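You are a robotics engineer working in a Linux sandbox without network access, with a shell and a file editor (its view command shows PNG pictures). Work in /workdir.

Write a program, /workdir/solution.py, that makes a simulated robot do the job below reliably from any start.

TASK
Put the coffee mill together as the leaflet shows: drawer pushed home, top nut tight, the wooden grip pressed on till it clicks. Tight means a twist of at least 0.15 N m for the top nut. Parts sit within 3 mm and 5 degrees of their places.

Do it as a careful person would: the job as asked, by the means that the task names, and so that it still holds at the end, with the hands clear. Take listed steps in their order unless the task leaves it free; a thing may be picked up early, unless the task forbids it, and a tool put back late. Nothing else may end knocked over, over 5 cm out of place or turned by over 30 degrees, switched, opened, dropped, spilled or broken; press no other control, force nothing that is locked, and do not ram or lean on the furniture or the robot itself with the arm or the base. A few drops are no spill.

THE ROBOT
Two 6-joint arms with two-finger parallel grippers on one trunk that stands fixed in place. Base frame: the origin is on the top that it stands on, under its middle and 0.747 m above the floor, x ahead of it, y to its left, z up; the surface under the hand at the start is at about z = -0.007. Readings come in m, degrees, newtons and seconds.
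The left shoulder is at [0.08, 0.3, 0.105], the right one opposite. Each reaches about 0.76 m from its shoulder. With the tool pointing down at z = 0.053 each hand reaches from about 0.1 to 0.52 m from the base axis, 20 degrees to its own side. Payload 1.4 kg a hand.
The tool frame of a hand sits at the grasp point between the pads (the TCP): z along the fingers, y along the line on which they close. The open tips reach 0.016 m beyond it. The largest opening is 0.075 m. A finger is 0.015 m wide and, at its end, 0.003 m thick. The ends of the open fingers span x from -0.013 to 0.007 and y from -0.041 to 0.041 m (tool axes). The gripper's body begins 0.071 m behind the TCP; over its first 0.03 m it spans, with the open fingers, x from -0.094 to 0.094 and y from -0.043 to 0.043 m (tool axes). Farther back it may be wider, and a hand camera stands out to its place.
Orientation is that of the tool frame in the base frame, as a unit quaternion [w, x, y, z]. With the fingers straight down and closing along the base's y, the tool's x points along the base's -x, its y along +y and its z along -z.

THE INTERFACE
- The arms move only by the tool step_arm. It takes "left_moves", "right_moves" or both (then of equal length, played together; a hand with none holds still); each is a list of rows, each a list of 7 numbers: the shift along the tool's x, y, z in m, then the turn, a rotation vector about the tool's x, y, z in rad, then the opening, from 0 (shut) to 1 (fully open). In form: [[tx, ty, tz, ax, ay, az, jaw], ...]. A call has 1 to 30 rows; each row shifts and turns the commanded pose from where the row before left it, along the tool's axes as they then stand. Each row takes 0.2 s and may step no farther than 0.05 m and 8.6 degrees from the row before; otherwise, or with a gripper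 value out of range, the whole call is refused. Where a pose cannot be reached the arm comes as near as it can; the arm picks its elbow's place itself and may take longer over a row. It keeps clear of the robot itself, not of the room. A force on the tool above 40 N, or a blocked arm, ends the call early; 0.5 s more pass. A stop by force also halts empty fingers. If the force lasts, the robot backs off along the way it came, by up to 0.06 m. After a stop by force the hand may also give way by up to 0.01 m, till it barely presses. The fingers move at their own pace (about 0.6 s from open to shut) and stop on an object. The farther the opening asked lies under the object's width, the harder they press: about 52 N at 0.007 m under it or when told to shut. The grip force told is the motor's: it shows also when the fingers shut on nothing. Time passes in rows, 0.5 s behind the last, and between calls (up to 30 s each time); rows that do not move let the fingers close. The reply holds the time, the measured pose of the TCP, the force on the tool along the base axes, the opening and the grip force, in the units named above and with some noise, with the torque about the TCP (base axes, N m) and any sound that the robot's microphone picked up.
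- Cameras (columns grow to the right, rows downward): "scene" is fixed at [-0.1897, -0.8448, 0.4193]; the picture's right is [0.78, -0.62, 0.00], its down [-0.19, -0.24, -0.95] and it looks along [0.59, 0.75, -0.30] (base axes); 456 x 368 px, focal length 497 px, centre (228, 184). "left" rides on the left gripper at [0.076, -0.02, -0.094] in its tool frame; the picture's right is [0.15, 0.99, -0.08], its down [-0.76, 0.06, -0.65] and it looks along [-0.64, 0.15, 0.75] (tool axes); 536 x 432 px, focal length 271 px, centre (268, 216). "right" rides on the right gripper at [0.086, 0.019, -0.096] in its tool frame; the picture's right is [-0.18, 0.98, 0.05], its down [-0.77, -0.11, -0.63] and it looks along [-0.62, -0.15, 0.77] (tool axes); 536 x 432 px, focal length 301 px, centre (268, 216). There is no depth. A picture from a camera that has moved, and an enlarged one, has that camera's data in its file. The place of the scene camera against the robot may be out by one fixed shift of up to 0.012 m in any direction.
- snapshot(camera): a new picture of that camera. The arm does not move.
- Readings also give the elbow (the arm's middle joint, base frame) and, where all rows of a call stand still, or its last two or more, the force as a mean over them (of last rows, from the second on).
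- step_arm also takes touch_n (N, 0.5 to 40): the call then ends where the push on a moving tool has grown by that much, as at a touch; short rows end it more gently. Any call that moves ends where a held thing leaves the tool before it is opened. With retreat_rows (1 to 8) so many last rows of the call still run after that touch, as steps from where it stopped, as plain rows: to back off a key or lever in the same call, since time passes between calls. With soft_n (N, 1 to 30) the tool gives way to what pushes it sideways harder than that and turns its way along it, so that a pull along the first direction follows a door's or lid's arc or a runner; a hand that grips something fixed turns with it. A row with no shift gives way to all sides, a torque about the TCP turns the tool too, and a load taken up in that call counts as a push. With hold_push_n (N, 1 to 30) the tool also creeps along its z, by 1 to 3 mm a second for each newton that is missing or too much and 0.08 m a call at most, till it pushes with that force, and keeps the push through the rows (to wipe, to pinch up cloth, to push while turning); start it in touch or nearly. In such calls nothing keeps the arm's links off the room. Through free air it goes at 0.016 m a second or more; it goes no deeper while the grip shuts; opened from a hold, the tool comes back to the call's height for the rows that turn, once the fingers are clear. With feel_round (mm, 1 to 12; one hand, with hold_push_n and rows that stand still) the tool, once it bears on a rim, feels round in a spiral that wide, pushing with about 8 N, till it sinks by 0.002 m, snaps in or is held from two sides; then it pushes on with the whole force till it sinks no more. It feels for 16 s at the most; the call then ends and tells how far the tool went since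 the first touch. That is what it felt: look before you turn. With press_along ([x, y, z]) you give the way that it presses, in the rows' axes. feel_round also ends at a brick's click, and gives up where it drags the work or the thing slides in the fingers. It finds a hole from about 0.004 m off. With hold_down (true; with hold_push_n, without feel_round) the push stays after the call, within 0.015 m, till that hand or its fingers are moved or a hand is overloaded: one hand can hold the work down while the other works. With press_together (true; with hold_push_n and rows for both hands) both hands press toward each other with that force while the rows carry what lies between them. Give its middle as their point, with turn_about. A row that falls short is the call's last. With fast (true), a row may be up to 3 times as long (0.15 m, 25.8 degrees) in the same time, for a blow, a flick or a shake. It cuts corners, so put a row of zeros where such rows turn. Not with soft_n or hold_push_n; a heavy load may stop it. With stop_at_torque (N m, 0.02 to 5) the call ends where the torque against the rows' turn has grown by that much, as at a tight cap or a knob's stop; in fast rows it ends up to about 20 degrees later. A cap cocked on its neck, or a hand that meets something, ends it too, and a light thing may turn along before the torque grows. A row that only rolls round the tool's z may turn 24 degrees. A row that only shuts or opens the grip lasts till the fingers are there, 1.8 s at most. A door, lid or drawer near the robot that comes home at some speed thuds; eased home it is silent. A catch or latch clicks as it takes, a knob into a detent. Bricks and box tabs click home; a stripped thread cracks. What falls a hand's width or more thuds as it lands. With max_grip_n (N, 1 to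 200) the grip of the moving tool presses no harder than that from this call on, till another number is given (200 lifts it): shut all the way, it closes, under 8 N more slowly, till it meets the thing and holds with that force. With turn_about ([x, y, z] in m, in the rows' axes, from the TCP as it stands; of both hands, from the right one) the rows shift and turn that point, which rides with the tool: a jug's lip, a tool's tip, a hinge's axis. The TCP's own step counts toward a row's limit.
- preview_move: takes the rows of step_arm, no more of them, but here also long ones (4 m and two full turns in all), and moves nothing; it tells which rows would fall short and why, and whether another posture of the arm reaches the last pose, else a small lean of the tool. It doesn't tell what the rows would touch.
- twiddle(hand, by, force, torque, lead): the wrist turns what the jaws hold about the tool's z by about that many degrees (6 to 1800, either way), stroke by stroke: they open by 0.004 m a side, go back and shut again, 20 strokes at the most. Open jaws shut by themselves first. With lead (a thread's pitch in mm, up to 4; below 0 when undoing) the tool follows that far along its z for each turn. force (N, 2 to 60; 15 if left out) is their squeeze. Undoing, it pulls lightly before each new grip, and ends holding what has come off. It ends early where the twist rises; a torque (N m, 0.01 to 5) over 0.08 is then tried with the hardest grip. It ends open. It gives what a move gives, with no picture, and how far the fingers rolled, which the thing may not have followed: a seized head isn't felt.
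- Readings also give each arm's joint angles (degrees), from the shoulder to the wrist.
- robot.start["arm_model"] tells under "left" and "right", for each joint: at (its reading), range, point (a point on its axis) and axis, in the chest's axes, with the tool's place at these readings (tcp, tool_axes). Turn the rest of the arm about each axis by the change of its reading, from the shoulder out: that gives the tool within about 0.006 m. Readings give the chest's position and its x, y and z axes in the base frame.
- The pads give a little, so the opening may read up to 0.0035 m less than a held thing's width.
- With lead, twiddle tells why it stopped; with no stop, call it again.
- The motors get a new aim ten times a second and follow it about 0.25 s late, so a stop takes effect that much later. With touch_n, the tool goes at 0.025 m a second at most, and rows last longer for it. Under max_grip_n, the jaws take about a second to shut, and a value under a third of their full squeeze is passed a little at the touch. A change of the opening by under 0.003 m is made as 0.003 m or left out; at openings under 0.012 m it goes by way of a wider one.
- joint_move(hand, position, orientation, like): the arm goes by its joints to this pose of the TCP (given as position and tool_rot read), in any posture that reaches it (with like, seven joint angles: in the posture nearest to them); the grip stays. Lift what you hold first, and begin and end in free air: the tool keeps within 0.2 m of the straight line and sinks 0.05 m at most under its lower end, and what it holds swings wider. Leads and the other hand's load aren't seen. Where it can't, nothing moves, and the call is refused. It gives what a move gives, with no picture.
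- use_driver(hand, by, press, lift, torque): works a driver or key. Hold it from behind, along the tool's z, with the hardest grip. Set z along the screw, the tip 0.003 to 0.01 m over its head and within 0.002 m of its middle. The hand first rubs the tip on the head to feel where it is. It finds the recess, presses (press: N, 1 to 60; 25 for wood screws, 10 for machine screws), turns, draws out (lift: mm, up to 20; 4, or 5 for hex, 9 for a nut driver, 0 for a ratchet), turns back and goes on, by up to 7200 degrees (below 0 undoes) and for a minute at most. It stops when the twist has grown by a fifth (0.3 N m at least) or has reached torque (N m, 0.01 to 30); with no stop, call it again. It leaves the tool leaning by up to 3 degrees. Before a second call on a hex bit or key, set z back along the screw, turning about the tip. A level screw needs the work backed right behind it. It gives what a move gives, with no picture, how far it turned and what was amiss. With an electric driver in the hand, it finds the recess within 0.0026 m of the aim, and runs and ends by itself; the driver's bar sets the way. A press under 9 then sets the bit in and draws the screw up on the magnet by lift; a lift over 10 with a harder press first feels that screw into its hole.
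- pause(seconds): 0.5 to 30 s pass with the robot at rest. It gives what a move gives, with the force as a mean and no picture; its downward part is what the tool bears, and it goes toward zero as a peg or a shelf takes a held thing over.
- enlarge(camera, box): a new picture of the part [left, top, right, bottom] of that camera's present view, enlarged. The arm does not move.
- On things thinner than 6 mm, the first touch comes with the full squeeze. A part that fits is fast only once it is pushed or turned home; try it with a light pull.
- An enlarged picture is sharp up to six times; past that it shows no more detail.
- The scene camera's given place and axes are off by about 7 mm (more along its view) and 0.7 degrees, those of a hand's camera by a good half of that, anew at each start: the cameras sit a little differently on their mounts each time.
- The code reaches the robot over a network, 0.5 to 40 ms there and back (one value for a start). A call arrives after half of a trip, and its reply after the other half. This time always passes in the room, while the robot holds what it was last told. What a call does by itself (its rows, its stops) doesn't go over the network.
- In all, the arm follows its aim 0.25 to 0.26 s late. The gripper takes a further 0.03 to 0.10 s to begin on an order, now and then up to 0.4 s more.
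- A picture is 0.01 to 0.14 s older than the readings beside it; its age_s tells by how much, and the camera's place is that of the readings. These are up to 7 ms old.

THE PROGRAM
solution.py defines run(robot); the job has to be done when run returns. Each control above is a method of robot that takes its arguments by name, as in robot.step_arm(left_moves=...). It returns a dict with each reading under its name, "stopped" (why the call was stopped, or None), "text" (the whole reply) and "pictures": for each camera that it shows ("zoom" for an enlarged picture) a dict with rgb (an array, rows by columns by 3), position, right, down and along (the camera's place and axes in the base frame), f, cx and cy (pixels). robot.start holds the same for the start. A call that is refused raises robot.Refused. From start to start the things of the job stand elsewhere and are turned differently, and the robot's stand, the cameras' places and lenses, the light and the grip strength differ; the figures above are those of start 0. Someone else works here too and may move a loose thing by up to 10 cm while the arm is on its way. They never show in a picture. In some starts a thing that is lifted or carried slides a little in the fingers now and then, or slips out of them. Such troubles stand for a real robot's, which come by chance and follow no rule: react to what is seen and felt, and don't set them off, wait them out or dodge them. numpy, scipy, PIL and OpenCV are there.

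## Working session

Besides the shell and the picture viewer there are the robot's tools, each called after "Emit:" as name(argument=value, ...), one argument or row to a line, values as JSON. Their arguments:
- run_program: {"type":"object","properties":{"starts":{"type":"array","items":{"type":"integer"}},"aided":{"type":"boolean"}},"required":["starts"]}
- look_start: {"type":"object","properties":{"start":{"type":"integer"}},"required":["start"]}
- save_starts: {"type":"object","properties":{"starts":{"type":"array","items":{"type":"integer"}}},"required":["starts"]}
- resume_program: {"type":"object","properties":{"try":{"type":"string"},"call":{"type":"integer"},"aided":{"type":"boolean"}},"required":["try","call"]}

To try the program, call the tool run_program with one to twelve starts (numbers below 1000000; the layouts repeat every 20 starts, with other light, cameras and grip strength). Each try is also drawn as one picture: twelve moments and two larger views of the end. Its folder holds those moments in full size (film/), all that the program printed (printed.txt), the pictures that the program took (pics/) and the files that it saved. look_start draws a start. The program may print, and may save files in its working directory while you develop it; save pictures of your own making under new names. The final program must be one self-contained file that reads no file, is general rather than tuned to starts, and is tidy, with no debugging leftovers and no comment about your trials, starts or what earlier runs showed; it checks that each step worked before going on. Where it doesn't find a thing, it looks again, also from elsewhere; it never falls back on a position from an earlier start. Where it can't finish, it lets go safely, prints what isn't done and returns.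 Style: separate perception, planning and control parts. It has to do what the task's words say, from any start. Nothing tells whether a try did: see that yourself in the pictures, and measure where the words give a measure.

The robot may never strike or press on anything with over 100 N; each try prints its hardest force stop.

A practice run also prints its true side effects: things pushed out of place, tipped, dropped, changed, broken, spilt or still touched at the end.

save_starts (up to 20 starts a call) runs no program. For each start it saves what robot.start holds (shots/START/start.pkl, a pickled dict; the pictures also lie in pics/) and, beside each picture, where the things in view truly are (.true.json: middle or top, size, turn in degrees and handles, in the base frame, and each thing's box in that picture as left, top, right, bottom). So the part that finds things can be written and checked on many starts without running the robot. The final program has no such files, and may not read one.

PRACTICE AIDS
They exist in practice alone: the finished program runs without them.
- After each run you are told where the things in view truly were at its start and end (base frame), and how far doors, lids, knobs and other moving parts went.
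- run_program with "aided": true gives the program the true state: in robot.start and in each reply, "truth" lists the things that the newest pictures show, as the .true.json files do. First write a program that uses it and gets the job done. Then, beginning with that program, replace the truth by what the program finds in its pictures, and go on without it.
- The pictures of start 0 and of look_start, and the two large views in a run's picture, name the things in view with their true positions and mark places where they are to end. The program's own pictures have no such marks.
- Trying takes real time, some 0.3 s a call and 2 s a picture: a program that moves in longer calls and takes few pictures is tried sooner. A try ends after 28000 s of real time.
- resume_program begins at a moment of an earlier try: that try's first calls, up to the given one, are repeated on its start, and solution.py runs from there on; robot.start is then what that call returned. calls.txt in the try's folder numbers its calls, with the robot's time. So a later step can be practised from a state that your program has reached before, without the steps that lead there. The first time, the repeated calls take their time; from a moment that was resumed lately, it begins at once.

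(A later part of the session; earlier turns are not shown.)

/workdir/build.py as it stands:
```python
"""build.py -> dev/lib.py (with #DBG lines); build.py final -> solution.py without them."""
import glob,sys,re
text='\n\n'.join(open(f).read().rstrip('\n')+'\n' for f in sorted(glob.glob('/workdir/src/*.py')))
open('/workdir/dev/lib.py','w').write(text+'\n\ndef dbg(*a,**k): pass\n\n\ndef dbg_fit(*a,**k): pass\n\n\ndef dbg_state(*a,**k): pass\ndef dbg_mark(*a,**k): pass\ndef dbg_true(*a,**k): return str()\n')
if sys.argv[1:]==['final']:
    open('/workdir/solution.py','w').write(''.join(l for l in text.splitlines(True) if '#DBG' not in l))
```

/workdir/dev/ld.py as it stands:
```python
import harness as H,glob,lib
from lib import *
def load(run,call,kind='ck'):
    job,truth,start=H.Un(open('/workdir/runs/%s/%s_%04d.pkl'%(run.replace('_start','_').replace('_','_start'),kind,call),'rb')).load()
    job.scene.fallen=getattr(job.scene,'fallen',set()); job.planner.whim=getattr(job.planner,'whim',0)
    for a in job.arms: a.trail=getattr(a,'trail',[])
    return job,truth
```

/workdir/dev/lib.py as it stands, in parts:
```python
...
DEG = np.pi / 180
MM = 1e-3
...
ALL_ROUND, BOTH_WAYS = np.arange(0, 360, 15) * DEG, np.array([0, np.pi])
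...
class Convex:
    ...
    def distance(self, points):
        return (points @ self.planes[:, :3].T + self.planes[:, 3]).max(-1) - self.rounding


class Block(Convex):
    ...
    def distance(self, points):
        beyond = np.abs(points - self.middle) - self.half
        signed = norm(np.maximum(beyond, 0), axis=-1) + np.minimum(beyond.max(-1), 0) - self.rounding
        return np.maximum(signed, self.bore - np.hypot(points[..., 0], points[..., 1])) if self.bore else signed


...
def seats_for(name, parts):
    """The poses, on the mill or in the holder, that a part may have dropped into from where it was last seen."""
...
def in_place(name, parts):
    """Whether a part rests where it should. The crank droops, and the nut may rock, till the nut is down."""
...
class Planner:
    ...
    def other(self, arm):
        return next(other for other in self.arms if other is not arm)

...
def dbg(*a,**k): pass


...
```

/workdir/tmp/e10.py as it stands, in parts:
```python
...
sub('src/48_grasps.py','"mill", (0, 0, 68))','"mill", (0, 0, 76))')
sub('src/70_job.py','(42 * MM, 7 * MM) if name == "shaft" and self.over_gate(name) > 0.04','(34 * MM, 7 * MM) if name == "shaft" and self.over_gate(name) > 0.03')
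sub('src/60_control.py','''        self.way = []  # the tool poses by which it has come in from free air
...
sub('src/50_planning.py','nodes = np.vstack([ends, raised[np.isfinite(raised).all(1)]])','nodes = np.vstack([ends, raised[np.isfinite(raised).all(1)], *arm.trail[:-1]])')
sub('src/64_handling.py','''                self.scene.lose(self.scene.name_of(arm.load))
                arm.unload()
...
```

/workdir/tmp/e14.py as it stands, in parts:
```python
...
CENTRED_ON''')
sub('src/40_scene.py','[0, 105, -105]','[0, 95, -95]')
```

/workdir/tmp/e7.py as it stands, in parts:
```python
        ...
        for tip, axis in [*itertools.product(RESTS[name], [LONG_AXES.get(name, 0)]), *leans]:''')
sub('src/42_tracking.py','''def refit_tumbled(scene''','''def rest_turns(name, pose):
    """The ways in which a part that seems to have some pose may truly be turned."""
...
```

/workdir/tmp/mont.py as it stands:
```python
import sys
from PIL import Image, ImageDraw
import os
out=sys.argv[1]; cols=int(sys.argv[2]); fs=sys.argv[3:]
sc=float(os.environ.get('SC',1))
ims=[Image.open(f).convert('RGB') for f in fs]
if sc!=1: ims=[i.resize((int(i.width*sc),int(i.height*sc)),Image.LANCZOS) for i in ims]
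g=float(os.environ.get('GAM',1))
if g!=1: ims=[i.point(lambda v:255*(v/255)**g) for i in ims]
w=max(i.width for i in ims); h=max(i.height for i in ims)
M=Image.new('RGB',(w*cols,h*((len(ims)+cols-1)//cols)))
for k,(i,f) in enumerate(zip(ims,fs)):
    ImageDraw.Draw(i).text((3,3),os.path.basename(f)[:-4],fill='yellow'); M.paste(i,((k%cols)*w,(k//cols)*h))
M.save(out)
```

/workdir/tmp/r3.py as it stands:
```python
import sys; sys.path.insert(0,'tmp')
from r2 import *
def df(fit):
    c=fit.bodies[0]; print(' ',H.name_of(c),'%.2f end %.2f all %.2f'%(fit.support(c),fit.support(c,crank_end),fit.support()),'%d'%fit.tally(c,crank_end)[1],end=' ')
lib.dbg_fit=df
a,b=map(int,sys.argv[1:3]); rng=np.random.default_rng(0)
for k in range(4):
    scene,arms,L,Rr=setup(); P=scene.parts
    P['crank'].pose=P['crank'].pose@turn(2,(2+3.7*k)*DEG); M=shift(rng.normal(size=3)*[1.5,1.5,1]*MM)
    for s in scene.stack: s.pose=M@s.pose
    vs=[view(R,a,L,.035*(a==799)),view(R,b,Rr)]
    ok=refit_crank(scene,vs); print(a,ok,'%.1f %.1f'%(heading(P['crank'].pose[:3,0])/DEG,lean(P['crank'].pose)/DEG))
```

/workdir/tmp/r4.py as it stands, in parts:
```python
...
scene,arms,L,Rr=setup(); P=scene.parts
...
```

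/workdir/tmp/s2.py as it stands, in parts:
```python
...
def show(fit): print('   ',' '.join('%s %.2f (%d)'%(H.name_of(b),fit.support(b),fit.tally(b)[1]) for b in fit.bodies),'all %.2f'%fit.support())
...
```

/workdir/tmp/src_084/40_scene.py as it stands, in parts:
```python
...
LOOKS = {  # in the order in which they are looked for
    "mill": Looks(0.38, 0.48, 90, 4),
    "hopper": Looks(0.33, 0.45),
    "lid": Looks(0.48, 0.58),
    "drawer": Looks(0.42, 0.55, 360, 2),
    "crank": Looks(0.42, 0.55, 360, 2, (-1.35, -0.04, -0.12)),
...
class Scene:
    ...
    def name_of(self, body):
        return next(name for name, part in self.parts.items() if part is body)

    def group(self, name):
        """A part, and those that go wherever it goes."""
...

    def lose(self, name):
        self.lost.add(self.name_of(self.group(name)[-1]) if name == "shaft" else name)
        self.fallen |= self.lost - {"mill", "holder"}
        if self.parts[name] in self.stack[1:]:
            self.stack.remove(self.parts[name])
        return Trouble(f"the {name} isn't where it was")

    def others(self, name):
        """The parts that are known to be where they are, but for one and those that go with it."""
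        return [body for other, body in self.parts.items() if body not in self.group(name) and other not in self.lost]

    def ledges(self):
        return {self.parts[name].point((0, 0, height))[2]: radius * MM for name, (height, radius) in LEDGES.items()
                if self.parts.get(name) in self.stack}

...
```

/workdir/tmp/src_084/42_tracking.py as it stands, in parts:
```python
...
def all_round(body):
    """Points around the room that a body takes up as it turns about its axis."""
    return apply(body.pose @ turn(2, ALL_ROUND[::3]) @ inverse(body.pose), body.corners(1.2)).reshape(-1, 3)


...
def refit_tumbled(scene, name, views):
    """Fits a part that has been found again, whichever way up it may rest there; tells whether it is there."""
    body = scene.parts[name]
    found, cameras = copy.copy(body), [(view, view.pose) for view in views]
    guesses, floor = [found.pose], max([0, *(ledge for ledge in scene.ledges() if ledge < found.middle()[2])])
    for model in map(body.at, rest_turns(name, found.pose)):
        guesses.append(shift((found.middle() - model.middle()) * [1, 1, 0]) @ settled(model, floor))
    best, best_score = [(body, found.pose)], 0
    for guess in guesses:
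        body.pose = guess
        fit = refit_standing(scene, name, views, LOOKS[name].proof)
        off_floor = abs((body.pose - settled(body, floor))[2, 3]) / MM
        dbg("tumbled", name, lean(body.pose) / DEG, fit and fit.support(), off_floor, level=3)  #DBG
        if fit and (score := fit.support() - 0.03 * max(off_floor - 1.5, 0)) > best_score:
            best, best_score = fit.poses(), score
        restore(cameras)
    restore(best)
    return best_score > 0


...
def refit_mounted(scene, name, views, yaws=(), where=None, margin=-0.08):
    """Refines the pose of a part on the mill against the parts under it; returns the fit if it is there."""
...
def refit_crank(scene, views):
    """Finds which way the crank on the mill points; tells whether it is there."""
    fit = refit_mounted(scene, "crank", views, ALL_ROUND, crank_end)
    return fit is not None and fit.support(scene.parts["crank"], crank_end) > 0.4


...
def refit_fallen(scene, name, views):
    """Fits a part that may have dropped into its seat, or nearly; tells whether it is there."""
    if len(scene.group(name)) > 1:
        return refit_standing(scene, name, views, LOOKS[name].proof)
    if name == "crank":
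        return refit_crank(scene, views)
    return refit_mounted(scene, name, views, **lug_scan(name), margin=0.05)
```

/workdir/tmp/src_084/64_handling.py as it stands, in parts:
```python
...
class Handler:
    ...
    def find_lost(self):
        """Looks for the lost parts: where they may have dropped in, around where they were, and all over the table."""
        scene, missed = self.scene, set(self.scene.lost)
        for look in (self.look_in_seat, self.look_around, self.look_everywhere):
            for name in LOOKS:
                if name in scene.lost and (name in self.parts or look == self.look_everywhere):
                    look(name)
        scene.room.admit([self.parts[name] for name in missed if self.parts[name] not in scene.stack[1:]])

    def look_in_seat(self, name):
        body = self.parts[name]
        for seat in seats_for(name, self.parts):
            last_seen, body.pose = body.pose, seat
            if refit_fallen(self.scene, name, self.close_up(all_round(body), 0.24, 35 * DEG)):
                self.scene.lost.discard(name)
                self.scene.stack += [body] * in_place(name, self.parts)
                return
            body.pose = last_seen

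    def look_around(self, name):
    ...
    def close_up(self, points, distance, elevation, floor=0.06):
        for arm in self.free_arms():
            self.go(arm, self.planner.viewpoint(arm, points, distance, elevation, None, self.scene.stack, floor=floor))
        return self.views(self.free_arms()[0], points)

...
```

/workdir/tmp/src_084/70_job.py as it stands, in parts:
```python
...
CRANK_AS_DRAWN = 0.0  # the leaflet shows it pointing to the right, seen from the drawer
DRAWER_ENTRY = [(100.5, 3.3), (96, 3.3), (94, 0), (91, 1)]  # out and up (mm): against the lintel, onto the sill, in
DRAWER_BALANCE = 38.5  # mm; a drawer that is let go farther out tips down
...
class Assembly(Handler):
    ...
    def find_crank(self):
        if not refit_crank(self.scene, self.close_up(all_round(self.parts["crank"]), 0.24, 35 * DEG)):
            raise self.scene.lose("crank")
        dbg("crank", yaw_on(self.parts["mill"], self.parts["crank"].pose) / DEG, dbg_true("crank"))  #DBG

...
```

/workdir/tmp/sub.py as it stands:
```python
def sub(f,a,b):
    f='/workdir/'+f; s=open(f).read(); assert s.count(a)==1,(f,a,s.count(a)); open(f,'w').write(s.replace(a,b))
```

View /workdir/tmp/m.png

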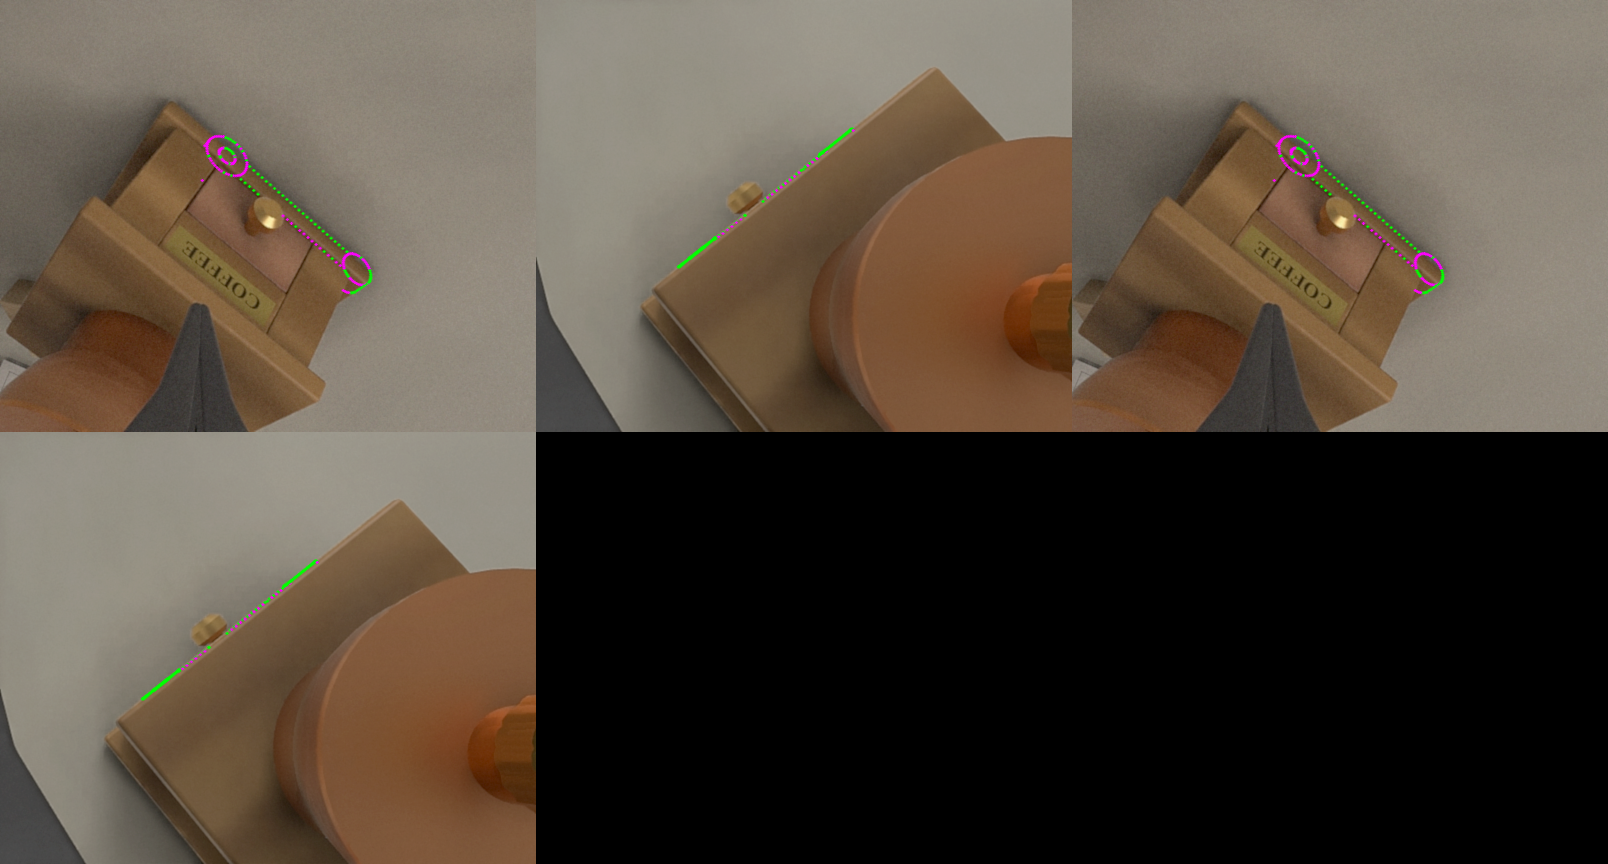

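```bash
cd /workdir && cat > tmp/e20.py <<'E'
from sub import sub
sub('src/40_scene.py','''    def lose(self, name):
        self.lost.add(self.name_of(self.group(name)[-1]) if name == "shaft" else name)
        self.fallen |= self.lost - {"mill", "holder"}
        if self.parts[name] in self.stack[1:]:
            self.stack.remove(self.parts[name])
''','''    def lose(self, name):
        """Notes that a part doesn't show. It still counts as fitted if others have been fitted since."""
        self.lost.add(self.name_of(self.group(name)[-1]) if name == "shaft" else name)
        self.fallen |= self.lost - {"mill", "holder"}
        if name != "mill" and self.parts[name] in self.stack[-1:]:
            self.stack.pop()
''')
sub('src/40_scene.py','''    def ledges(self):''','''    def buried(self, name):
        """Whether a part is taken to lie within another one, which can't be."""
        skin = self.parts[name].skin()
        return any(np.mean(other.distance(skin) < -2 * MM) > 0.1 for other in self.others(name))

    def ledges(self):''')
sub('src/42_tracking.py','''        if fit and (score := fit.support() - 0.03 * max(off_floor - 1.5, 0)) > best_score:
''','''        possible = fit and (floor > 0 or not scene.buried(name))
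        if possible and (score := fit.support() - 0.03 * max(off_floor - 1.5, 0)) > best_score:
''')
sub('src/42_tracking.py','''    """Finds which way the crank on the mill points; tells whether it is there."""
    fit = refit_mounted(scene, "crank", views, ALL_ROUND, crank_end)
    return fit is not None and fit.support(scene.parts["crank"], crank_end) > 0.4
''','''    """Finds which way the crank on the mill points, roughly and if need be finely; tells whether it is there."""
    support = 0
    for yaws in (ALL_ROUND, np.arange(-8, 9, 4) * DEG):
        if support < 0.6 and (fit := refit_mounted(scene, "crank", views, yaws, crank_end)):
            support = fit.support(scene.parts["crank"], crank_end)
    return support > 0.4
''')
sub('src/64_handling.py','''        scene, missed = self.scene, set(self.scene.lost)
        for look in (self.look_in_seat, self.look_around, self.look_everywhere):
            for name in LOOKS:
''','''        scene, missed = self.scene, set()
        for look in (self.look_in_seat, self.look_around, self.look_everywhere):
            missed |= scene.lost
            for name in LOOKS:
''')
sub('src/64_handling.py','''        body = self.parts[name]
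        for seat in seats_for(name, self.parts):
            last_seen, body.pose = body.pose, seat
            if refit_fallen(self.scene, name, self.close_up(all_round(body), 0.24, 35 * DEG)):
                self.scene.lost.discard(name)
                self.scene.stack += [body] * in_place(name, self.parts)
                return
            body.pose = last_seen
''','''        scene, body = self.scene, self.parts[name]
        for seat in seats_for(name, self.parts):
            last_seen, body.pose = body.pose, seat
            if refit_fallen(scene, name, self.close_up(all_round(body), 0.24, 35 * DEG)):
                scene.lost.discard(name)
                scene.stack += [body] * (body not in scene.stack and in_place(name, self.parts))
                return
            body.pose = last_seen
        if body in scene.stack[1:]:  # it can only have gone with the whole mill
            scene.lost.discard(name)
            scene.lose("mill")
''')
sub('src/70_job.py','''        if not refit_crank(self.scene, self.close_up(all_round(self.parts["crank"]), 0.24, 35 * DEG)):
            raise self.scene.lose("crank")
''','''        points = all_round(self.parts["crank"])
        if not any(refit_crank(self.scene, self.close_up(points, *sight)) for sight in CRANK_SIGHTS):
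            raise self.scene.lose("crank")
''')
sub('src/70_job.py','''DRAWER_ENTRY =''','''CRANK_SIGHTS = (0.24, 35 * DEG), (0.3, 60 * DEG), (0.33, 20 * DEG)  # from how far and how steeply it is looked for
DRAWER_ENTRY =''')
E
./py tmp/e20.py && python3 build.py; export OMP_NUM_THREADS=1 OPENBLAS_NUM_THREADS=1; ./py tmp/r4.py | grep sup | cut -c1-50;  time (./py tmp/r3.py 931 932 > tmp/o0 & ./py tmp/r3.py 799 800 > tmp/o1; wait); cat tmp/o0 tmp/o1; grep -h "MARK" runs/08[0-2]*/log.txt | awk '{$1="";$2="";print}' | sort | uniq -c
```

```text
-120 False [264.6  34.2  14. ] sup 0.21 (np.float6
60 False [264.6  34.2  14. ] sup 0.23 (np.float64(
-30 False [264.6  34.2  14. ] sup 0.01 (np.float64
150 False [264.6  34.2  14. ] sup 0.01 (np.float64
  crank 0.60 end 0.61 all 0.66 235 931 True 44.8 6.4
  crank 0.61 end 0.65 all 0.65 238 931 True 44.8 6.4
  crank 0.41 end 0.33 all 0.60 251   crank 0.59 end 0.65 all 0.65 237 931 True 44.7 6.4
  crank 0.59 end 0.60 all 0.65 238   crank 0.60 end 0.64 all 0.65 238 931 True 44.7 6.4
  crank 0.61 end 0.46 all 0.66 60   crank 0.72 end 0.87 all 0.68 27 799 True 44.5 6.5
  crank 0.70 end 0.76 all 0.68 37 799 True 44.6 6.6
  crank 0.55 end 0.35 all 0.65 91   crank 0.64 end 0.51 all 0.67 54 799 True 47.6 4.5
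  crank 0.65 end 0.52 all 0.66 49   crank 0.72 end 0.87 all 0.68 27 799 True 44.5 6.6
     11   MARK push the drawer home
      4   MARK put the collar on
     10   MARK put the crank on
     25   MARK put the drawer in
     11   MARK put the hopper on
     67   MARK put the lid on
      4   MARK put the nut on
     11   MARK put the ring on
     12   MARK put the shaft on
      1   MARK tighten the nut
real	1m51.469s
user	3m4.990s
sys	0m0.208s
```

```bash
cd /workdir && grep -H "MARK tighten" runs/08[0-3]*/log.txt; cat dev/t.py; cat st
```

```text
runs/080_start192/log.txt:1288 2000s MARK tighten the nut
import harness as H, lib, traceback, time
from lib import *
from harness import dbg,dbg_mark,rel
def start(robot,resume=None): return H.begin(robot,resume)
def dropper(drops):
    enter=Handler.enter
    def f(s,arm,way,opening=0):
        name=s.scene.name_of(arm.load) if arm.load is not None else None
        if name not in drops: return enter(s,arm,way,opening)
        share=drops.pop(name); route=s.planner.route(arm,arm.joints_at(way[0]))
        path=np.vstack([paced(a,b,.9) for a,b in itertools.pairwise([arm.q,*route])]); k=int(share*len(path)); path=path[:k+3]
        rows=arm.rows(arm.aims_along(path))
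        for r in rows[-4:]: r[6]=min(1,(arm.gap+.012)/.075)
        for i in range(0,len(rows),30): s.rig.reply=s.rig.robot.step_arm(**{arm.side+'_moves':rows[i:i+30]})
        arm.update(s.rig.reply); dbg('TEXT dropped',name,arm.load.pose[:3,3]/MM); s.rig.set_gap(arm,0)
        raise Trouble('dropped')
    Handler.enter=f
def late_dropper(late):
    """lets a part go once, when it is over the mill and under some height (mm)"""
    drive=Rig.drive
    def f(s,paths,**o):
        drive(s,paths,**o)
        for arm in paths:
            name=H.name_of(arm.load) if arm.load is not None else None
            if name in late and len(arm.way)>1 and (arm.way[-1]@arm.hold)[2,3]>.05 and (arm.way[0]@arm.hold)[2,3]>.11 and arm.load.pose[2,3]<late[name]*MM*arm.load.scale:
                late.pop(name); k=arm.side+'_moves'
                s.reply=s.robot.step_arm(**{k:[[0]*6+[min(1,(arm.gap+.008)/.075)]]*3+[[0]*7]*5})
                arm.update(s.reply); dbg('TEXT dropped',name,arm.load.pose[:3,3]/MM,arm.gap/MM)
    Rig.drive=f
def flipper(flips):
    """drops a part, turned over, from as low as possible, till it has landed overturned once"""
    take=Handler.take; rnd=np.random.default_rng(3)
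    def f(s,name,transfer):
        body=s.parts[name]
        if overturned(name,body): flips.pop(name,0)
        spot=body.middle(); take(s,name,transfer)
        if not flips.get(name) or transfer.stations[-1][2,3]<.008: return
        flips[name]-=1; arm=transfer.arm; N=20000; s.park(s.planner.other(arm))
        tips={'crank':(100,125),'lid':(125,150),'drawer':(85,150)}[name]
        R=turn(2,rnd.uniform(0,6.3,N))@turn(LONG_AXES.get(name,1),rnd.uniform(*tips,N)*rnd.choice([-1,1],N)*DEG)
        if name=='lid': R=R@turn(2,rnd.uniform(0,6.3,N))
        at=np.c_[rnd.uniform(.2,.42,N),rnd.uniform(-.45,.45,N),rnd.uniform(.04,.3,N)]
        P_=shift(at-body.at(R).middle())@R; T=P_@inverse(arm.hold)
        others=np.vstack([b.skin() for b in s.scene.others(name)])
        free=np.minimum(cdist(at[:,:2],others[:,:2]).min(1),s.scene.room.bare(at*[1,1,0]))
        c=air_cost(arm,T[None])*.02+at[:,2]+np.maximum(.13-free,0)*3+(abs(T[:,2,1])*.3 if name=='lid' else 0)
        for k in np.argsort(c)[:1500]:
            q=arm.joints_at(T[k])
            if np.isfinite(c[k]) and s.planner.clearance(arm,q[None],load=body.at(arm.hold))[0]>.015: break
        s.go(arm,q); key=arm.side+'_moves'; dbg('TEXT flipped',name,at[k]/MM,lean(P_[k])/DEG)
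        s.rig.reply=s.rig.robot.step_arm(**{key:[[0]*6+[1]]*6+[[0,0,-.02,0,0,0,1]]*2+[[0]*6+[1]]*3+[[0,0,.02,0,0,0,1]]*2+[[0]*7]*5}); arm.update(s.rig.reply)
        raise Trouble('dropped')
    Handler.take=f
def reverse_plan(s,name,rnd):
    body=s.parts[name]; p=s.planner; up=body.pose; others=np.vstack([b.skin() for b in s.scene.others(name)])
    G=grasps_for(name,body); A=min(s.arms,key=lambda a:p.taking(a,body,G).min()); G=replace(G,costs=G.costs+p.taking(A,body,G)*(name!='lid' or 0) if name!='lid' else G.costs); picks=p.picks
    for _ in range(12):
        for _ in range(3000):
            at=np.array([[rnd.uniform(.2,.45),rnd.uniform(-.12,.45)*-SIDES[A.side],0]])
            if min(cdist(at[:,:2],others[:,:2]).min(),s.scene.room.bare(at)[0])>.1-_*1.5e-5: break
        m=body.at(turn(2,rnd.uniform(0,6.3))@turn(LONG_AXES.get(name,1),rnd.choice(RESTS[name][1:])*DEG))
        down=shift((at[0]-m.middle())*[1,1,0])@settled(m)
        with supposing(body,'pose',down),supposing(lib,'grasps_for',lambda *a:G),supposing(Planner,'picks',lambda _,n:[k for k in picks(n) if k.arm is not A]): h=p.handover(name)
        if not h: continue
        a=p.other(h.give.arm); g=h.way[-1]; pose=h.give.stations[-1]; best=[]
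        for yaw in ALL_ROUND if name=='lid' else [0]:
            with supposing(body,'pose',up@turn(2,yaw)): best.append((p.taking(a,body,Grasps(g[None],np.zeros(1),h.width))[0],yaw))
        if min(best)[0]<3:
            body.pose=up@turn(2,min(best)[1])
            return Handover(Transfer(a,g,h.width,pose@h.way@inverse(g),0),inverse(pose)@h.give.stations@h.give.grasp,h.give.width,0),replace(h.give,stations=lifted(down,np.array([.03,0])))
def layer(names,seed):
    """lays a part down overturned, once, and lets the program lose it"""
    plan=Assembly.plan_fitting; rnd=np.random.default_rng(seed)
    def f(s,name):
        if name in names and not s.held_parts():
            names.remove(name); body=s.parts[name]; r=reverse_plan(s,name,rnd); dbg('TEXT laying',name,bool(r))
            if r:
                s.hand_over(name,r[0])
                with contextlib.suppress(Trouble): s.carry(name,r[1])
                dbg('TEXT laid',rel(name)); body.pose=shift(body.middle()*[1,1,0]); raise s.scene.lose(name)
        return plan(s,name)
    Assembly.plan_fitting=f
def mill_mover(robot):
    """once, before the drawer is taken for the mill: really moves the mill 5-9 cm, and lets the program forget it"""
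    take=Handler.take; done=[]; rnd=np.random.default_rng(int(abs(np.sum(robot.start['right_tool_rot'])*1e6)))
    def f(s,name,transfer):
        if name=='drawer' and len(transfer.stations)==3 and not done:
            done.append(1); mill=s.parts['mill']; was=mill.pose
            for _ in range(300):
                site=was@shift(apply(turn(2,rnd.uniform(-.2,np.pi+.2)),[rnd.uniform(.04,.09),0,0])); m=mill.at(site)
                if min(m.distance(b.skin()).min() for b in s.parts.values() if b is not mill)>.012 and s.scene.room.distance(m.skin()).min()>.01 and (mv:=s.planner.mill_move(site)):
                    s.carry('mill',mv); dbg('TEXT shifted the mill',(mill.pose-was)[:3,3]/MM); s.park(mv.arm); true=mill.pose; mill.pose=was; front=s.front(); mill.pose=true
                    s.watch(transfer.arm,np.concatenate([[s.parts[name].pose],transfer.stations])@transfer.grasp,front); take(s,name,transfer); mill.pose=was; return
        take(s,name,transfer)
    Handler.take=f
def full(robot,resume=None,until=None,attempts=None,drops=None,late=None,share=(.15,.7),move_mill=False,flips='',lay=''):
    if lay: layer(lay.split(),int(abs(np.sum(robot.start['right_tool_rot'])*1e6)))
    if flips: flipper({n:2 for n in flips.split()})
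    if move_mill: mill_mover(robot)
    if late: late_dropper(dict(late))
    if isinstance(drops,str):
        rnd=np.random.default_rng(int(abs(np.sum(robot.start['left_position'])*1e4+np.sum(robot.start['right_tool_rot'])*1e6)))
        drops={n:rnd.uniform(*share) for n in drops.split()}
    if drops: dropper(dict(drops))
    if isinstance(resume,list):
        from ld import load
        def off(r):
            j=load(*r)[0]; return sum(norm(a.read-read_joints(a.side,robot.start)) for a in j.arms)
        resume=min(resume,key=off)
    P,job=H.begin(robot,resume); t0=time.time()
    if attempts: lib.ATTEMPTS=attempts
    try:
        if job is None: job=Assembly(P); job.survey(); job.title=job.steps()[0][0]
        for a in job.arms: a.trail=getattr(a,'trail',[]); a.anchored=getattr(a,'anchored',False); a.girth=getattr(a,'girth',a.gap*(a.load is not None))
        job.planner.whim=0; job.doubted=set(); job.scene.fallen=getattr(job.scene,'fallen',job.scene.lost-{'mill','holder'})
        steps=job.steps(); k=[s[0] for s in steps].index(job.title)
        if resume and job.count: job.recover()
        for s in steps[k:]:
            if until and until in s[0]: job.title=s[0]; dbg_mark(job,s[0]); return
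            job.attempt(*s)
        job.finish(); print('DONE')
    except Trouble as e: print('GAVE UP',job.title,e)
    except Exception: print(traceback.format_exc()[-900:])
    finally: print(P.n,'calls %.0fs'%(time.time()-t0))
#!/bin/bash
# st "ARGS": dev stub
cat > /workdir/solution.py <<EOF
import sys; sys.path.insert(0,'/workdir/dev')
from t import *
def run(robot): full(robot,$1)
EOF
```

```bash
cd /workdir && grep -c "CRANK_SIGHTS" src/70_job.py && cat > tmp/e21.py <<'E'
from sub import sub
sub('dev/t.py',"flips='',lay=''):\n","""flips='',lay='',blind=0):
    if blind:
        left=[blind]; real=lib.refit_crank
        def rc(scene,views):
            ok=real(scene,views); left[0]-=1; dbg('TEXT crank seen',ok); return ok and left[0]<0
        lib.refit_crank=rc
""")
E
grep -q blind dev/t.py || ./py tmp/e21.py; ./st "attempts=9,resume=('080_start192',1288),blind=4"; cat solution.py
```

```text
2
import sys; sys.path.insert(0,'/workdir/dev')
from t import *
def run(robot): full(robot,attempts=9,resume=('080_start192',1288),blind=4)
```

Emit:
resume_program(
  try="080_start192",
  call=1288,
  aided=true,
)

```text
start 192: the program ran to its end; ended at 2990 s after 499 calls; force stops 0; side effects: bc mon cap was pushed out of place; bc thu cap was pushed out of place; picture: runs/087_start192/film.png
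truly, at the start (base frame, m): mill body middle [0.395, -0.044, 0.053], turned -92.0 degrees; mill drawer middle [0.15, 0.056, 0.018], turned -176.0 degrees; burr shaft middle [0.381, -0.255, 0.077], turned 14.0 degrees; ring burr middle [0.364, -0.39, 0.01], turned -51.0 degrees; copper hopper middle [0.405, 0.253, 0.031], turned -19.0 degrees; hopper lid middle [0.382, 0.11, 0.011], turned -29.0 degrees; thrust collar middle [0.304, 0.003, 0.005], turned 118.0 degrees; crank middle [0.256, -0.143, 0.014], turned 151.0 degrees; top nut middle [0.364, -0.152, 0.009], turned 127.0 degrees; crank grip middle [0.519, -0.322, 0.012], turned -124.0 degrees; tube cap middle [0.403, 0.338, 0.008], turned -95.0 degrees; burr holder middle [0.381, -0.255, 0.012], turned -104.0 degrees; tube cap middle [0.479, 0.322, 0.008], turned -102.0 degrees; tube cap middle [0.399, 0.404, 0.008], turned -95.0 degrees; tube cap middle [0.463, 0.399, 0.008], turned -95.0 degrees; tube cap middle [0.273, 0.339, 0.008], turned -57.0 degrees
truly, at the end (base frame, m): mill body middle [0.294, -0.033, 0.053], turned -60.0 degrees; mill drawer middle [0.282, -0.04, 0.029], turned -60.0 degrees; copper hopper middle [0.293, -0.032, 0.123], turned -76.0 degrees; hopper lid middle [0.293, -0.032, 0.16], turned -90.0 degrees; thrust collar middle [0.292, -0.032, 0.176], turned 148.0 degrees; crank middle [0.313, -0.068, 0.196], turned -60.0 degrees; top nut middle [0.292, -0.033, 0.203], turned 178.0 degrees; crank grip middle [0.334, -0.105, 0.209], turned 47.0 degrees; tube cap middle [0.273, 0.339, 0.008], turned -56.0 degrees; tube cap middle [0.302, 0.409, 0.008], turned -106.0 degrees; burr holder middle [0.383, -0.254, 0.012], turned -104.0 degrees; tube cap middle [0.403, 0.338, 0.008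], turned -95.0 degrees; tube cap middle [0.479, 0.322, 0.008], turned -102.0 degrees; tube cap middle [0.527, 0.461, 0.008], turned -159.0 degrees; tube cap middle [0.57, 0.411, 0.008], turned -58.0 degrees; tube cap middle [0.532, 0.507, 0.008], turned -172.0 degrees
To tighten the nut: the crank isn't where it was.
DONE
1787 calls 2517s
```

```bash
cd /workdir; python3 build.py final && cp solution.py tmp/solution_088.py && rm -rf tmp/src_088 && cp -r src tmp/src_088; awk 'length>120' solution.py; grep -c DBG solution.py; grep "MARK\|TROUBLE\|crank seen\|search\|nutgap" runs/087_start192/log.txt | cut -c1-150; cat > tmp/r5.py <<'E'
from ld import *
job,truth=load('080_192',1288)
print([t['centre'][:2] for k,t in truth.items() if t['name']=='tube cap'])
E
./py tmp/r5.py
```

```text
0
1290 2002s MARK tighten the nut
1295 2009s TEXT crank seen True
1299 2035s TEXT crank seen True
1303 2060s TEXT crank seen True
1303 2060s TROUBLE the crank isn't where it was
1303 2060s MARK tighten the nut
1308 2082s TEXT crank seen True
1325 2147s search mill [ 50.8 285.1 -30.2  52.9   0. ]
1333 2171s TEXT crank seen True
1359 2238s TEXT crank seen True
1613 2691s TEXT crank seen True
1615 2691s TEXT nutgap 0.4
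1615 2691s MARK put the grip on
1619 2708s TEXT crank seen True
1675 2778s MARK press the grip till it clicks
1690 2800s MARK point the crank as drawn
1778 2960s MARK check that the drawer is home
[[0.403, 0.338], [0.479, 0.322], [0.399, 0.404], [0.463, 0.399], [0.273, 0.339], [0.302, 0.409], [0.534, 0.407], [0.527, 0.461], [0.57, 0.411], [0.532, 0.507]]
```

Emit:
run_program(
  starts=[208,209,210,211,212],
)

```text
start 208: the program ran to its end; ended at 1772 s after 1061 calls; force stops 0; side effects: none; picture: runs/088_start208/film.png
truly, at the start (base frame, m): mill body middle [0.237, -0.314, 0.049], turned -89.0 degrees; mill drawer middle [0.194, 0.008, 0.015], turned 127.0 degrees; burr shaft middle [0.381, -0.353, 0.073], turned 108.0 degrees; ring burr middle [0.323, -0.55, 0.008], turned 47.0 degrees; copper hopper middle [0.378, -0.025, 0.028], turned 158.0 degrees; hopper lid middle [0.301, -0.133, 0.008], turned -150.0 degrees; thrust collar middle [0.397, -0.263, 0.002], turned -60.0 degrees; crank middle [0.082, -0.582, 0.011], turned 143.0 degrees; top nut middle [0.18, -0.481, 0.006], turned 48.0 degrees; crank grip middle [0.393, -0.434, 0.009], turned -117.0 degrees; burr holder middle [0.381, -0.353, 0.009], turned -94.0 degrees; tube cap middle [0.345, 0.197, 0.006], turned -87.0 degrees; tube cap middle [0.407, 0.181, 0.006], turned -114.0 degrees; leaflet middle [0.567, -0.243, 0.139], turned -89.0 degrees; leaflet middle [0.554, 0.388, 0.139], turned -87.0 degrees; dose stand middle [0.302, 0.41, 0.018], turned -75.0 degrees
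truly, at the end (base frame, m): mill body middle [0.243, -0.033, 0.049], turned -1.0 degrees; mill drawer middle [0.243, -0.046, 0.026], turned -1.0 degrees; copper hopper middle [0.243, -0.033, 0.117], turned -151.0 degrees; hopper lid middle [0.243, -0.033, 0.153], turned 136.0 degrees; thrust collar middle [0.244, -0.034, 0.17], turned -85.0 degrees; crank middle [0.284, -0.034, 0.189], turned 0.0 degrees; top nut middle [0.244, -0.034, 0.196], turned -29.0 degrees; crank grip middle [0.325, -0.035, 0.201], turned 14.0 degrees; dose stand middle [0.302, 0.41, 0.018], turned -75.0 degrees; tube cap middle [0.225, 0.252, 0.006], turned -32.0 degrees; tube cap middle [0.28, 0.193, 0.006], turned -87.0 degrees; burr holder middle [0.382, -0.354, 0.009], turned -94.0 degrees; tube cap middle [0.407, 0.181, 0.006], turned -114.0 degrees; leaflet middle [0.554, 0.388, 0.139], turned -87.0 degrees; tube cap middle [0.189, 0.111, 0.006], turned -129.0 degrees; tube cap middle [0.373, 0.102, 0.006], turned -31.0 degrees
The mill is put together.

start 209: the program ran to its end; ended at 1578 s after 1026 calls; force stops 0; side effects: none; picture: runs/088_start209/film.png
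truly, at the start (base frame, m): mill body middle [0.401, 0.08, 0.053], turned -85.0 degrees; mill drawer middle [0.467, 0.376, 0.018], turned 150.0 degrees; burr shaft middle [0.341, -0.17, 0.078], turned -139.0 degrees; ring burr middle [0.379, -0.357, 0.01], turned -163.0 degrees; copper hopper middle [0.326, 0.242, 0.031], turned 99.0 degrees; hopper lid middle [0.148, 0.062, 0.011], turned 112.0 degrees; thrust collar middle [0.165, -0.197, 0.005], turned -177.0 degrees; crank middle [0.309, -0.084, 0.014], turned 33.0 degrees; top nut middle [0.218, -0.184, 0.009], turned -152.0 degrees; crank grip middle [0.49, -0.27, 0.012], turned 14.0 degrees; tube cap middle [0.378, 0.408, 0.008], turned -94.0 degrees; burr holder middle [0.341, -0.17, 0.012], turned -98.0 degrees; tube cap middle [0.281, 0.417, 0.008], turned -150.0 degrees; tube cap middle [0.346, 0.502, 0.008], turned -127.0 degrees; tube cap middle [0.469, 0.505, 0.008], turned -47.0 degrees; tube cap middle [0.403, 0.526, 0.008], turned -118.0 degrees
truly, at the end (base frame, m): mill body middle [0.317, -0.002, 0.053], turned -61.0 degrees; mill drawer middle [0.305, -0.009, 0.03], turned -62.0 degrees; copper hopper middle [0.317, -0.003, 0.124], turned 36.0 degrees; hopper lid middle [0.317, -0.004, 0.161], turned -147.0 degrees; thrust collar middle [0.317, -0.004, 0.178], turned 71.0 degrees; crank middle [0.337, -0.04, 0.197], turned -61.0 degrees; top nut middle [0.317, -0.004, 0.204], turned 179.0 degrees; tube cap middle [0.281, 0.417, 0.008], turned -150.0 degrees; tube cap middle [0.378, 0.408, 0.008], turned -94.0 degrees; tube cap middle [0.215, 0.45, 0.008], turned -52.0 degrees; burr holder middle [0.341, -0.169, 0.012], turned -98.0 degrees; tube cap middle [0.346, 0.502, 0.008],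 turned -127.0 degrees; tube cap middle [0.203, 0.509, 0.008], turned -62.0 degrees; tube cap middle [0.403, 0.526, 0.008], turned -118.0 degrees; tube cap middle [0.469, 0.505, 0.008], turned -47.0 degrees; scrap tray middle [0.374, -0.58, 0.016], turned -81.0 degrees
To put the crank on: the crank isn't where it was.
The mill is put together.

start 210: the program ran to its end; ended at 1543 s after 921 calls; force stops 0; side effects: none; picture: runs/088_start210/film.png
truly, at the start (base frame, m): mill body middle [0.222, -0.033, 0.049], turned 34.0 degrees; mill drawer middle [0.437, 0.103, 0.015], turned 75.0 degrees; burr shaft middle [0.407, -0.221, 0.073], turned -177.0 degrees; ring burr middle [0.247, -0.257, 0.008], turned -39.0 degrees; copper hopper middle [0.355, 0.269, 0.028], turned -8.0 degrees; hopper lid middle [0.412, -0.047, 0.009], turned -59.0 degrees; thrust collar middle [0.372, -0.435, 0.003], turned -170.0 degrees; crank middle [0.439, -0.388, 0.011], turned -129.0 degrees; top nut middle [0.372, -0.104, 0.007], turned 168.0 degrees; crank grip middle [0.413, -0.132, 0.01], turned 70.0 degrees; tube cap middle [0.432, 0.357, 0.006], turned -91.0 degrees; tube cap middle [0.357, 0.357, 0.006], turned -75.0 degrees; burr holder middle [0.407, -0.221, 0.01], turned -68.0 degrees; tube cap middle [0.513, 0.337, 0.006], turned -83.0 degrees; tube cap middle [0.245, 0.333, 0.006], turned -80.0 degrees; tube cap middle [0.302, 0.424, 0.006], turned -69.0 degrees
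truly, at the end (base frame, m): mill body middle [0.278, 0.049, 0.054], turned -47.0 degrees; mill drawer middle [0.258, -0.386, 0.015], turned -66.0 degrees; burr shaft middle [0.407, -0.221, 0.073], turned -177.0 degrees; ring burr middle [0.316, -0.267, 0.008], turned -8.0 degrees; copper hopper middle [0.355, 0.269, 0.028], turned -8.0 degrees; hopper lid middle [0.379, 0.034, 0.009], turned -60.0 degrees; thrust collar middle [0.372, -0.435, 0.003], turned -170.0 degrees; crank middle [0.439, -0.388, 0.011], turned -129.0 degrees; top nut middle [0.372, -0.104, 0.007], turned 168.0 degrees; crank grip middle [0.419, -0.133, 0.01], turned 6.0 degrees; tube cap middle [0.245, 0.333, 0.006], turned -80.0 degrees; tube cap middle [0.357, 0.357, 0.006], turned -75.0 degrees; tube cap middle [0.234, 0.419, 0.006], turned -124.0 degrees; tube cap middle [0.432, 0.357, 0.006], turned -91.0 degrees; burr holder middle [0.407, -0.221, 0.01], turned -68.0 degrees; tube cap middle [0.458, 0.444, 0.006], turned -105.0 degrees
To put the drawer in: the mill has shifted.
To put the drawer in: the mill isn't where it was.
To put the drawer in: can't find the mill.
To put the drawer in: can't find the mill.
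To put the drawer in: can't find the mill.
To put the drawer in: can't find the mill.
To put the drawer in: can't find the mill.
To put the drawer in: the lid isn't where it was.
To put the drawer in: the mill isn't where it was.
Giving up: it didn't work in 9 attempts.
Not done: put the drawer in; push the drawer home; put the shaft on; put the ring on; put the hopper on; put the lid on; put the collar on; put the crank on; put the nut on; tighten the nut; put the grip on; press the grip till it clicks; point the crank as drawn; check that the drawer is home.

start 211: the program ran to its end; ended at 1668 s after 1104 calls; force stops 0; side effects: none; picture: runs/088_start211/film.png
truly, at the start (base frame, m): mill body middle [0.446, 0.024, 0.047], turned 155.0 degrees; mill drawer middle [0.217, 0.274, 0.013], turned -37.0 degrees; burr shaft middle [0.47, -0.125, 0.071], turned -91.0 degrees; ring burr middle [0.363, -0.354, 0.006], turned 98.0 degrees; copper hopper middle [0.199, 0.118, 0.026], turned -112.0 degrees; hopper lid middle [0.412, 0.177, 0.007], turned 100.0 degrees; thrust collar middle [0.366, -0.21, 0.001], turned 42.0 degrees; crank middle [0.614, -0.268, 0.01], turned 85.0 degrees; top nut middle [0.424, -0.177, 0.005], turned 110.0 degrees; crank grip middle [0.319, -0.123, 0.008], turned 59.0 degrees; tube cap middle [0.353, 0.347, 0.005], turned -66.0 degrees; tube cap middle [0.416, 0.406, 0.005], turned -103.0 degrees; tube cap middle [0.476, 0.425, 0.005], turned -71.0 degrees; burr holder middle [0.47, -0.125, 0.008], turned -92.0 degrees; tube cap middle [0.337, 0.492, 0.005], turned -117.0 degrees; tube cap middle [0.397, 0.516, 0.005], turned -103.0 degrees
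truly, at the end (base frame, m): mill body middle [0.311, 0.001, 0.047], turned -60.0 degrees; mill drawer middle [0.3, -0.006, 0.025], turned -60.0 degrees; copper hopper middle [0.311, 0.001, 0.114], turned 107.0 degrees; hopper lid middle [0.311, 0.001, 0.149], turned 21.0 degrees; thrust collar middle [0.311, 0.001, 0.166], turned -49.0 degrees; crank middle [0.331, -0.034, 0.184], turned -60.0 degrees; top nut middle [0.311, 0.001, 0.191], turned 113.0 degrees; crank grip middle [0.351, -0.068, 0.196], turned 90.0 degrees; tube cap middle [0.353, 0.347, 0.005], turned -66.0 degrees; tube cap middle [0.235, 0.399, 0.005], turned -32.0 degrees; tube cap middle [0.416, 0.406, 0.005], turned -103.0 degrees; tube cap middle [0.476, 0.425, 0.005], turned -71.0 degrees; burr holder middle [0.471, -0.125, 0.008], turned -92.0 degrees; scrap tray middle [0.442, -0.563, 0.014], turned -77.0 degrees
To put the drawer in: an arm was stopped in row 4 (right hand): the held thing left the tool; the commanded pose is now the measured one.
To put the drawer in: an arm was stopped in row 14 (right hand): the held thing left the tool; the commanded pose is now the measured one.
To put the hopper on: an arm was stopped in row 6 (left hand): the held thing left the tool; the commanded pose is now the measured one.
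The mill is put together.

start 212: the program ran to its end; ended at 1583 s after 1093 calls; force stops 0; side effects: none; picture: runs/088_start212/film.png
truly, at the start (base frame, m): mill body middle [0.395, -0.044, 0.053], turned -92.0 degrees; mill drawer middle [0.15, 0.056, 0.018], turned -176.0 degrees; burr shaft middle [0.381, -0.255, 0.077], turned 14.0 degrees; ring burr middle [0.364, -0.39, 0.01], turned -51.0 degrees; copper hopper middle [0.405, 0.253, 0.031], turned -19.0 degrees; hopper lid middle [0.382, 0.11, 0.011], turned -29.0 degrees; thrust collar middle [0.304, 0.003, 0.005], turned 118.0 degrees; crank middle [0.256, -0.143, 0.014], turned 151.0 degrees; top nut middle [0.364, -0.152, 0.009], turned 127.0 degrees; crank grip middle [0.519, -0.322, 0.012], turned -124.0 degrees; tube cap middle [0.403, 0.338, 0.008], turned -95.0 degrees; burr holder middle [0.381, -0.255, 0.012], turned -104.0 degrees; tube cap middle [0.479, 0.322, 0.008], turned -102.0 degrees; tube cap middle [0.399, 0.404, 0.008], turned -95.0 degrees; tube cap middle [0.463, 0.399, 0.008], turned -95.0 degrees; tube cap middle [0.273, 0.339, 0.008], turned -57.0 degrees
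truly, at the end (base frame, m): mill body middle [0.307, -0.003, 0.053], turned -165.0 degrees; mill drawer middle [0.303, 0.01, 0.029], turned -165.0 degrees; copper hopper middle [0.306, -0.002, 0.123], turned -153.0 degrees; hopper lid middle [0.306, -0.002, 0.16], turned -44.0 degrees; thrust collar middle [0.306, -0.002, 0.176], turned 21.0 degrees; crank middle [0.266, -0.013, 0.196], turned -166.0 degrees; top nut middle [0.306, -0.003, 0.203], turned -27.0 degrees; crank grip middle [0.225, -0.023, 0.208], turned 176.0 degrees; burr holder middle [0.383, -0.255, 0.012], turned -104.0 degrees; tube cap middle [0.399, 0.404, 0.008], turned -95.0 degrees; dose stand middle [0.41, 0.638, 0.021], turned -53.0 degrees
To tighten the nut: the nut is stuck before it is down.
The mill is put together.
```

```bash
cd /workdir; R=runs/088_start210/pics; F=$(ls $R/*zoom.png | sed 's/.*\///;s/_.*//' | sort -n); echo $F; SC=0.4 python3 tmp/mont.py tmp/m.png 8 $(for n in $(echo $F | cut -d' ' -f1-56); do echo $R/${n}_zoom.png; done)
```

```text
090 091 096 097 108 109 111 112 119 120 124 128 129 134 135 141 142 144 145 156 157 161 162 167 168 173 174 190 191 194 195 197 198 205 206 217 218 226 227 230 231 233 234 301 305 306 313 314 432 433 457 458 557 558 676 677 793 814 815 912 917 918 923 924 930 931 933 934 940 941 943 946 947 970 971 973
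```

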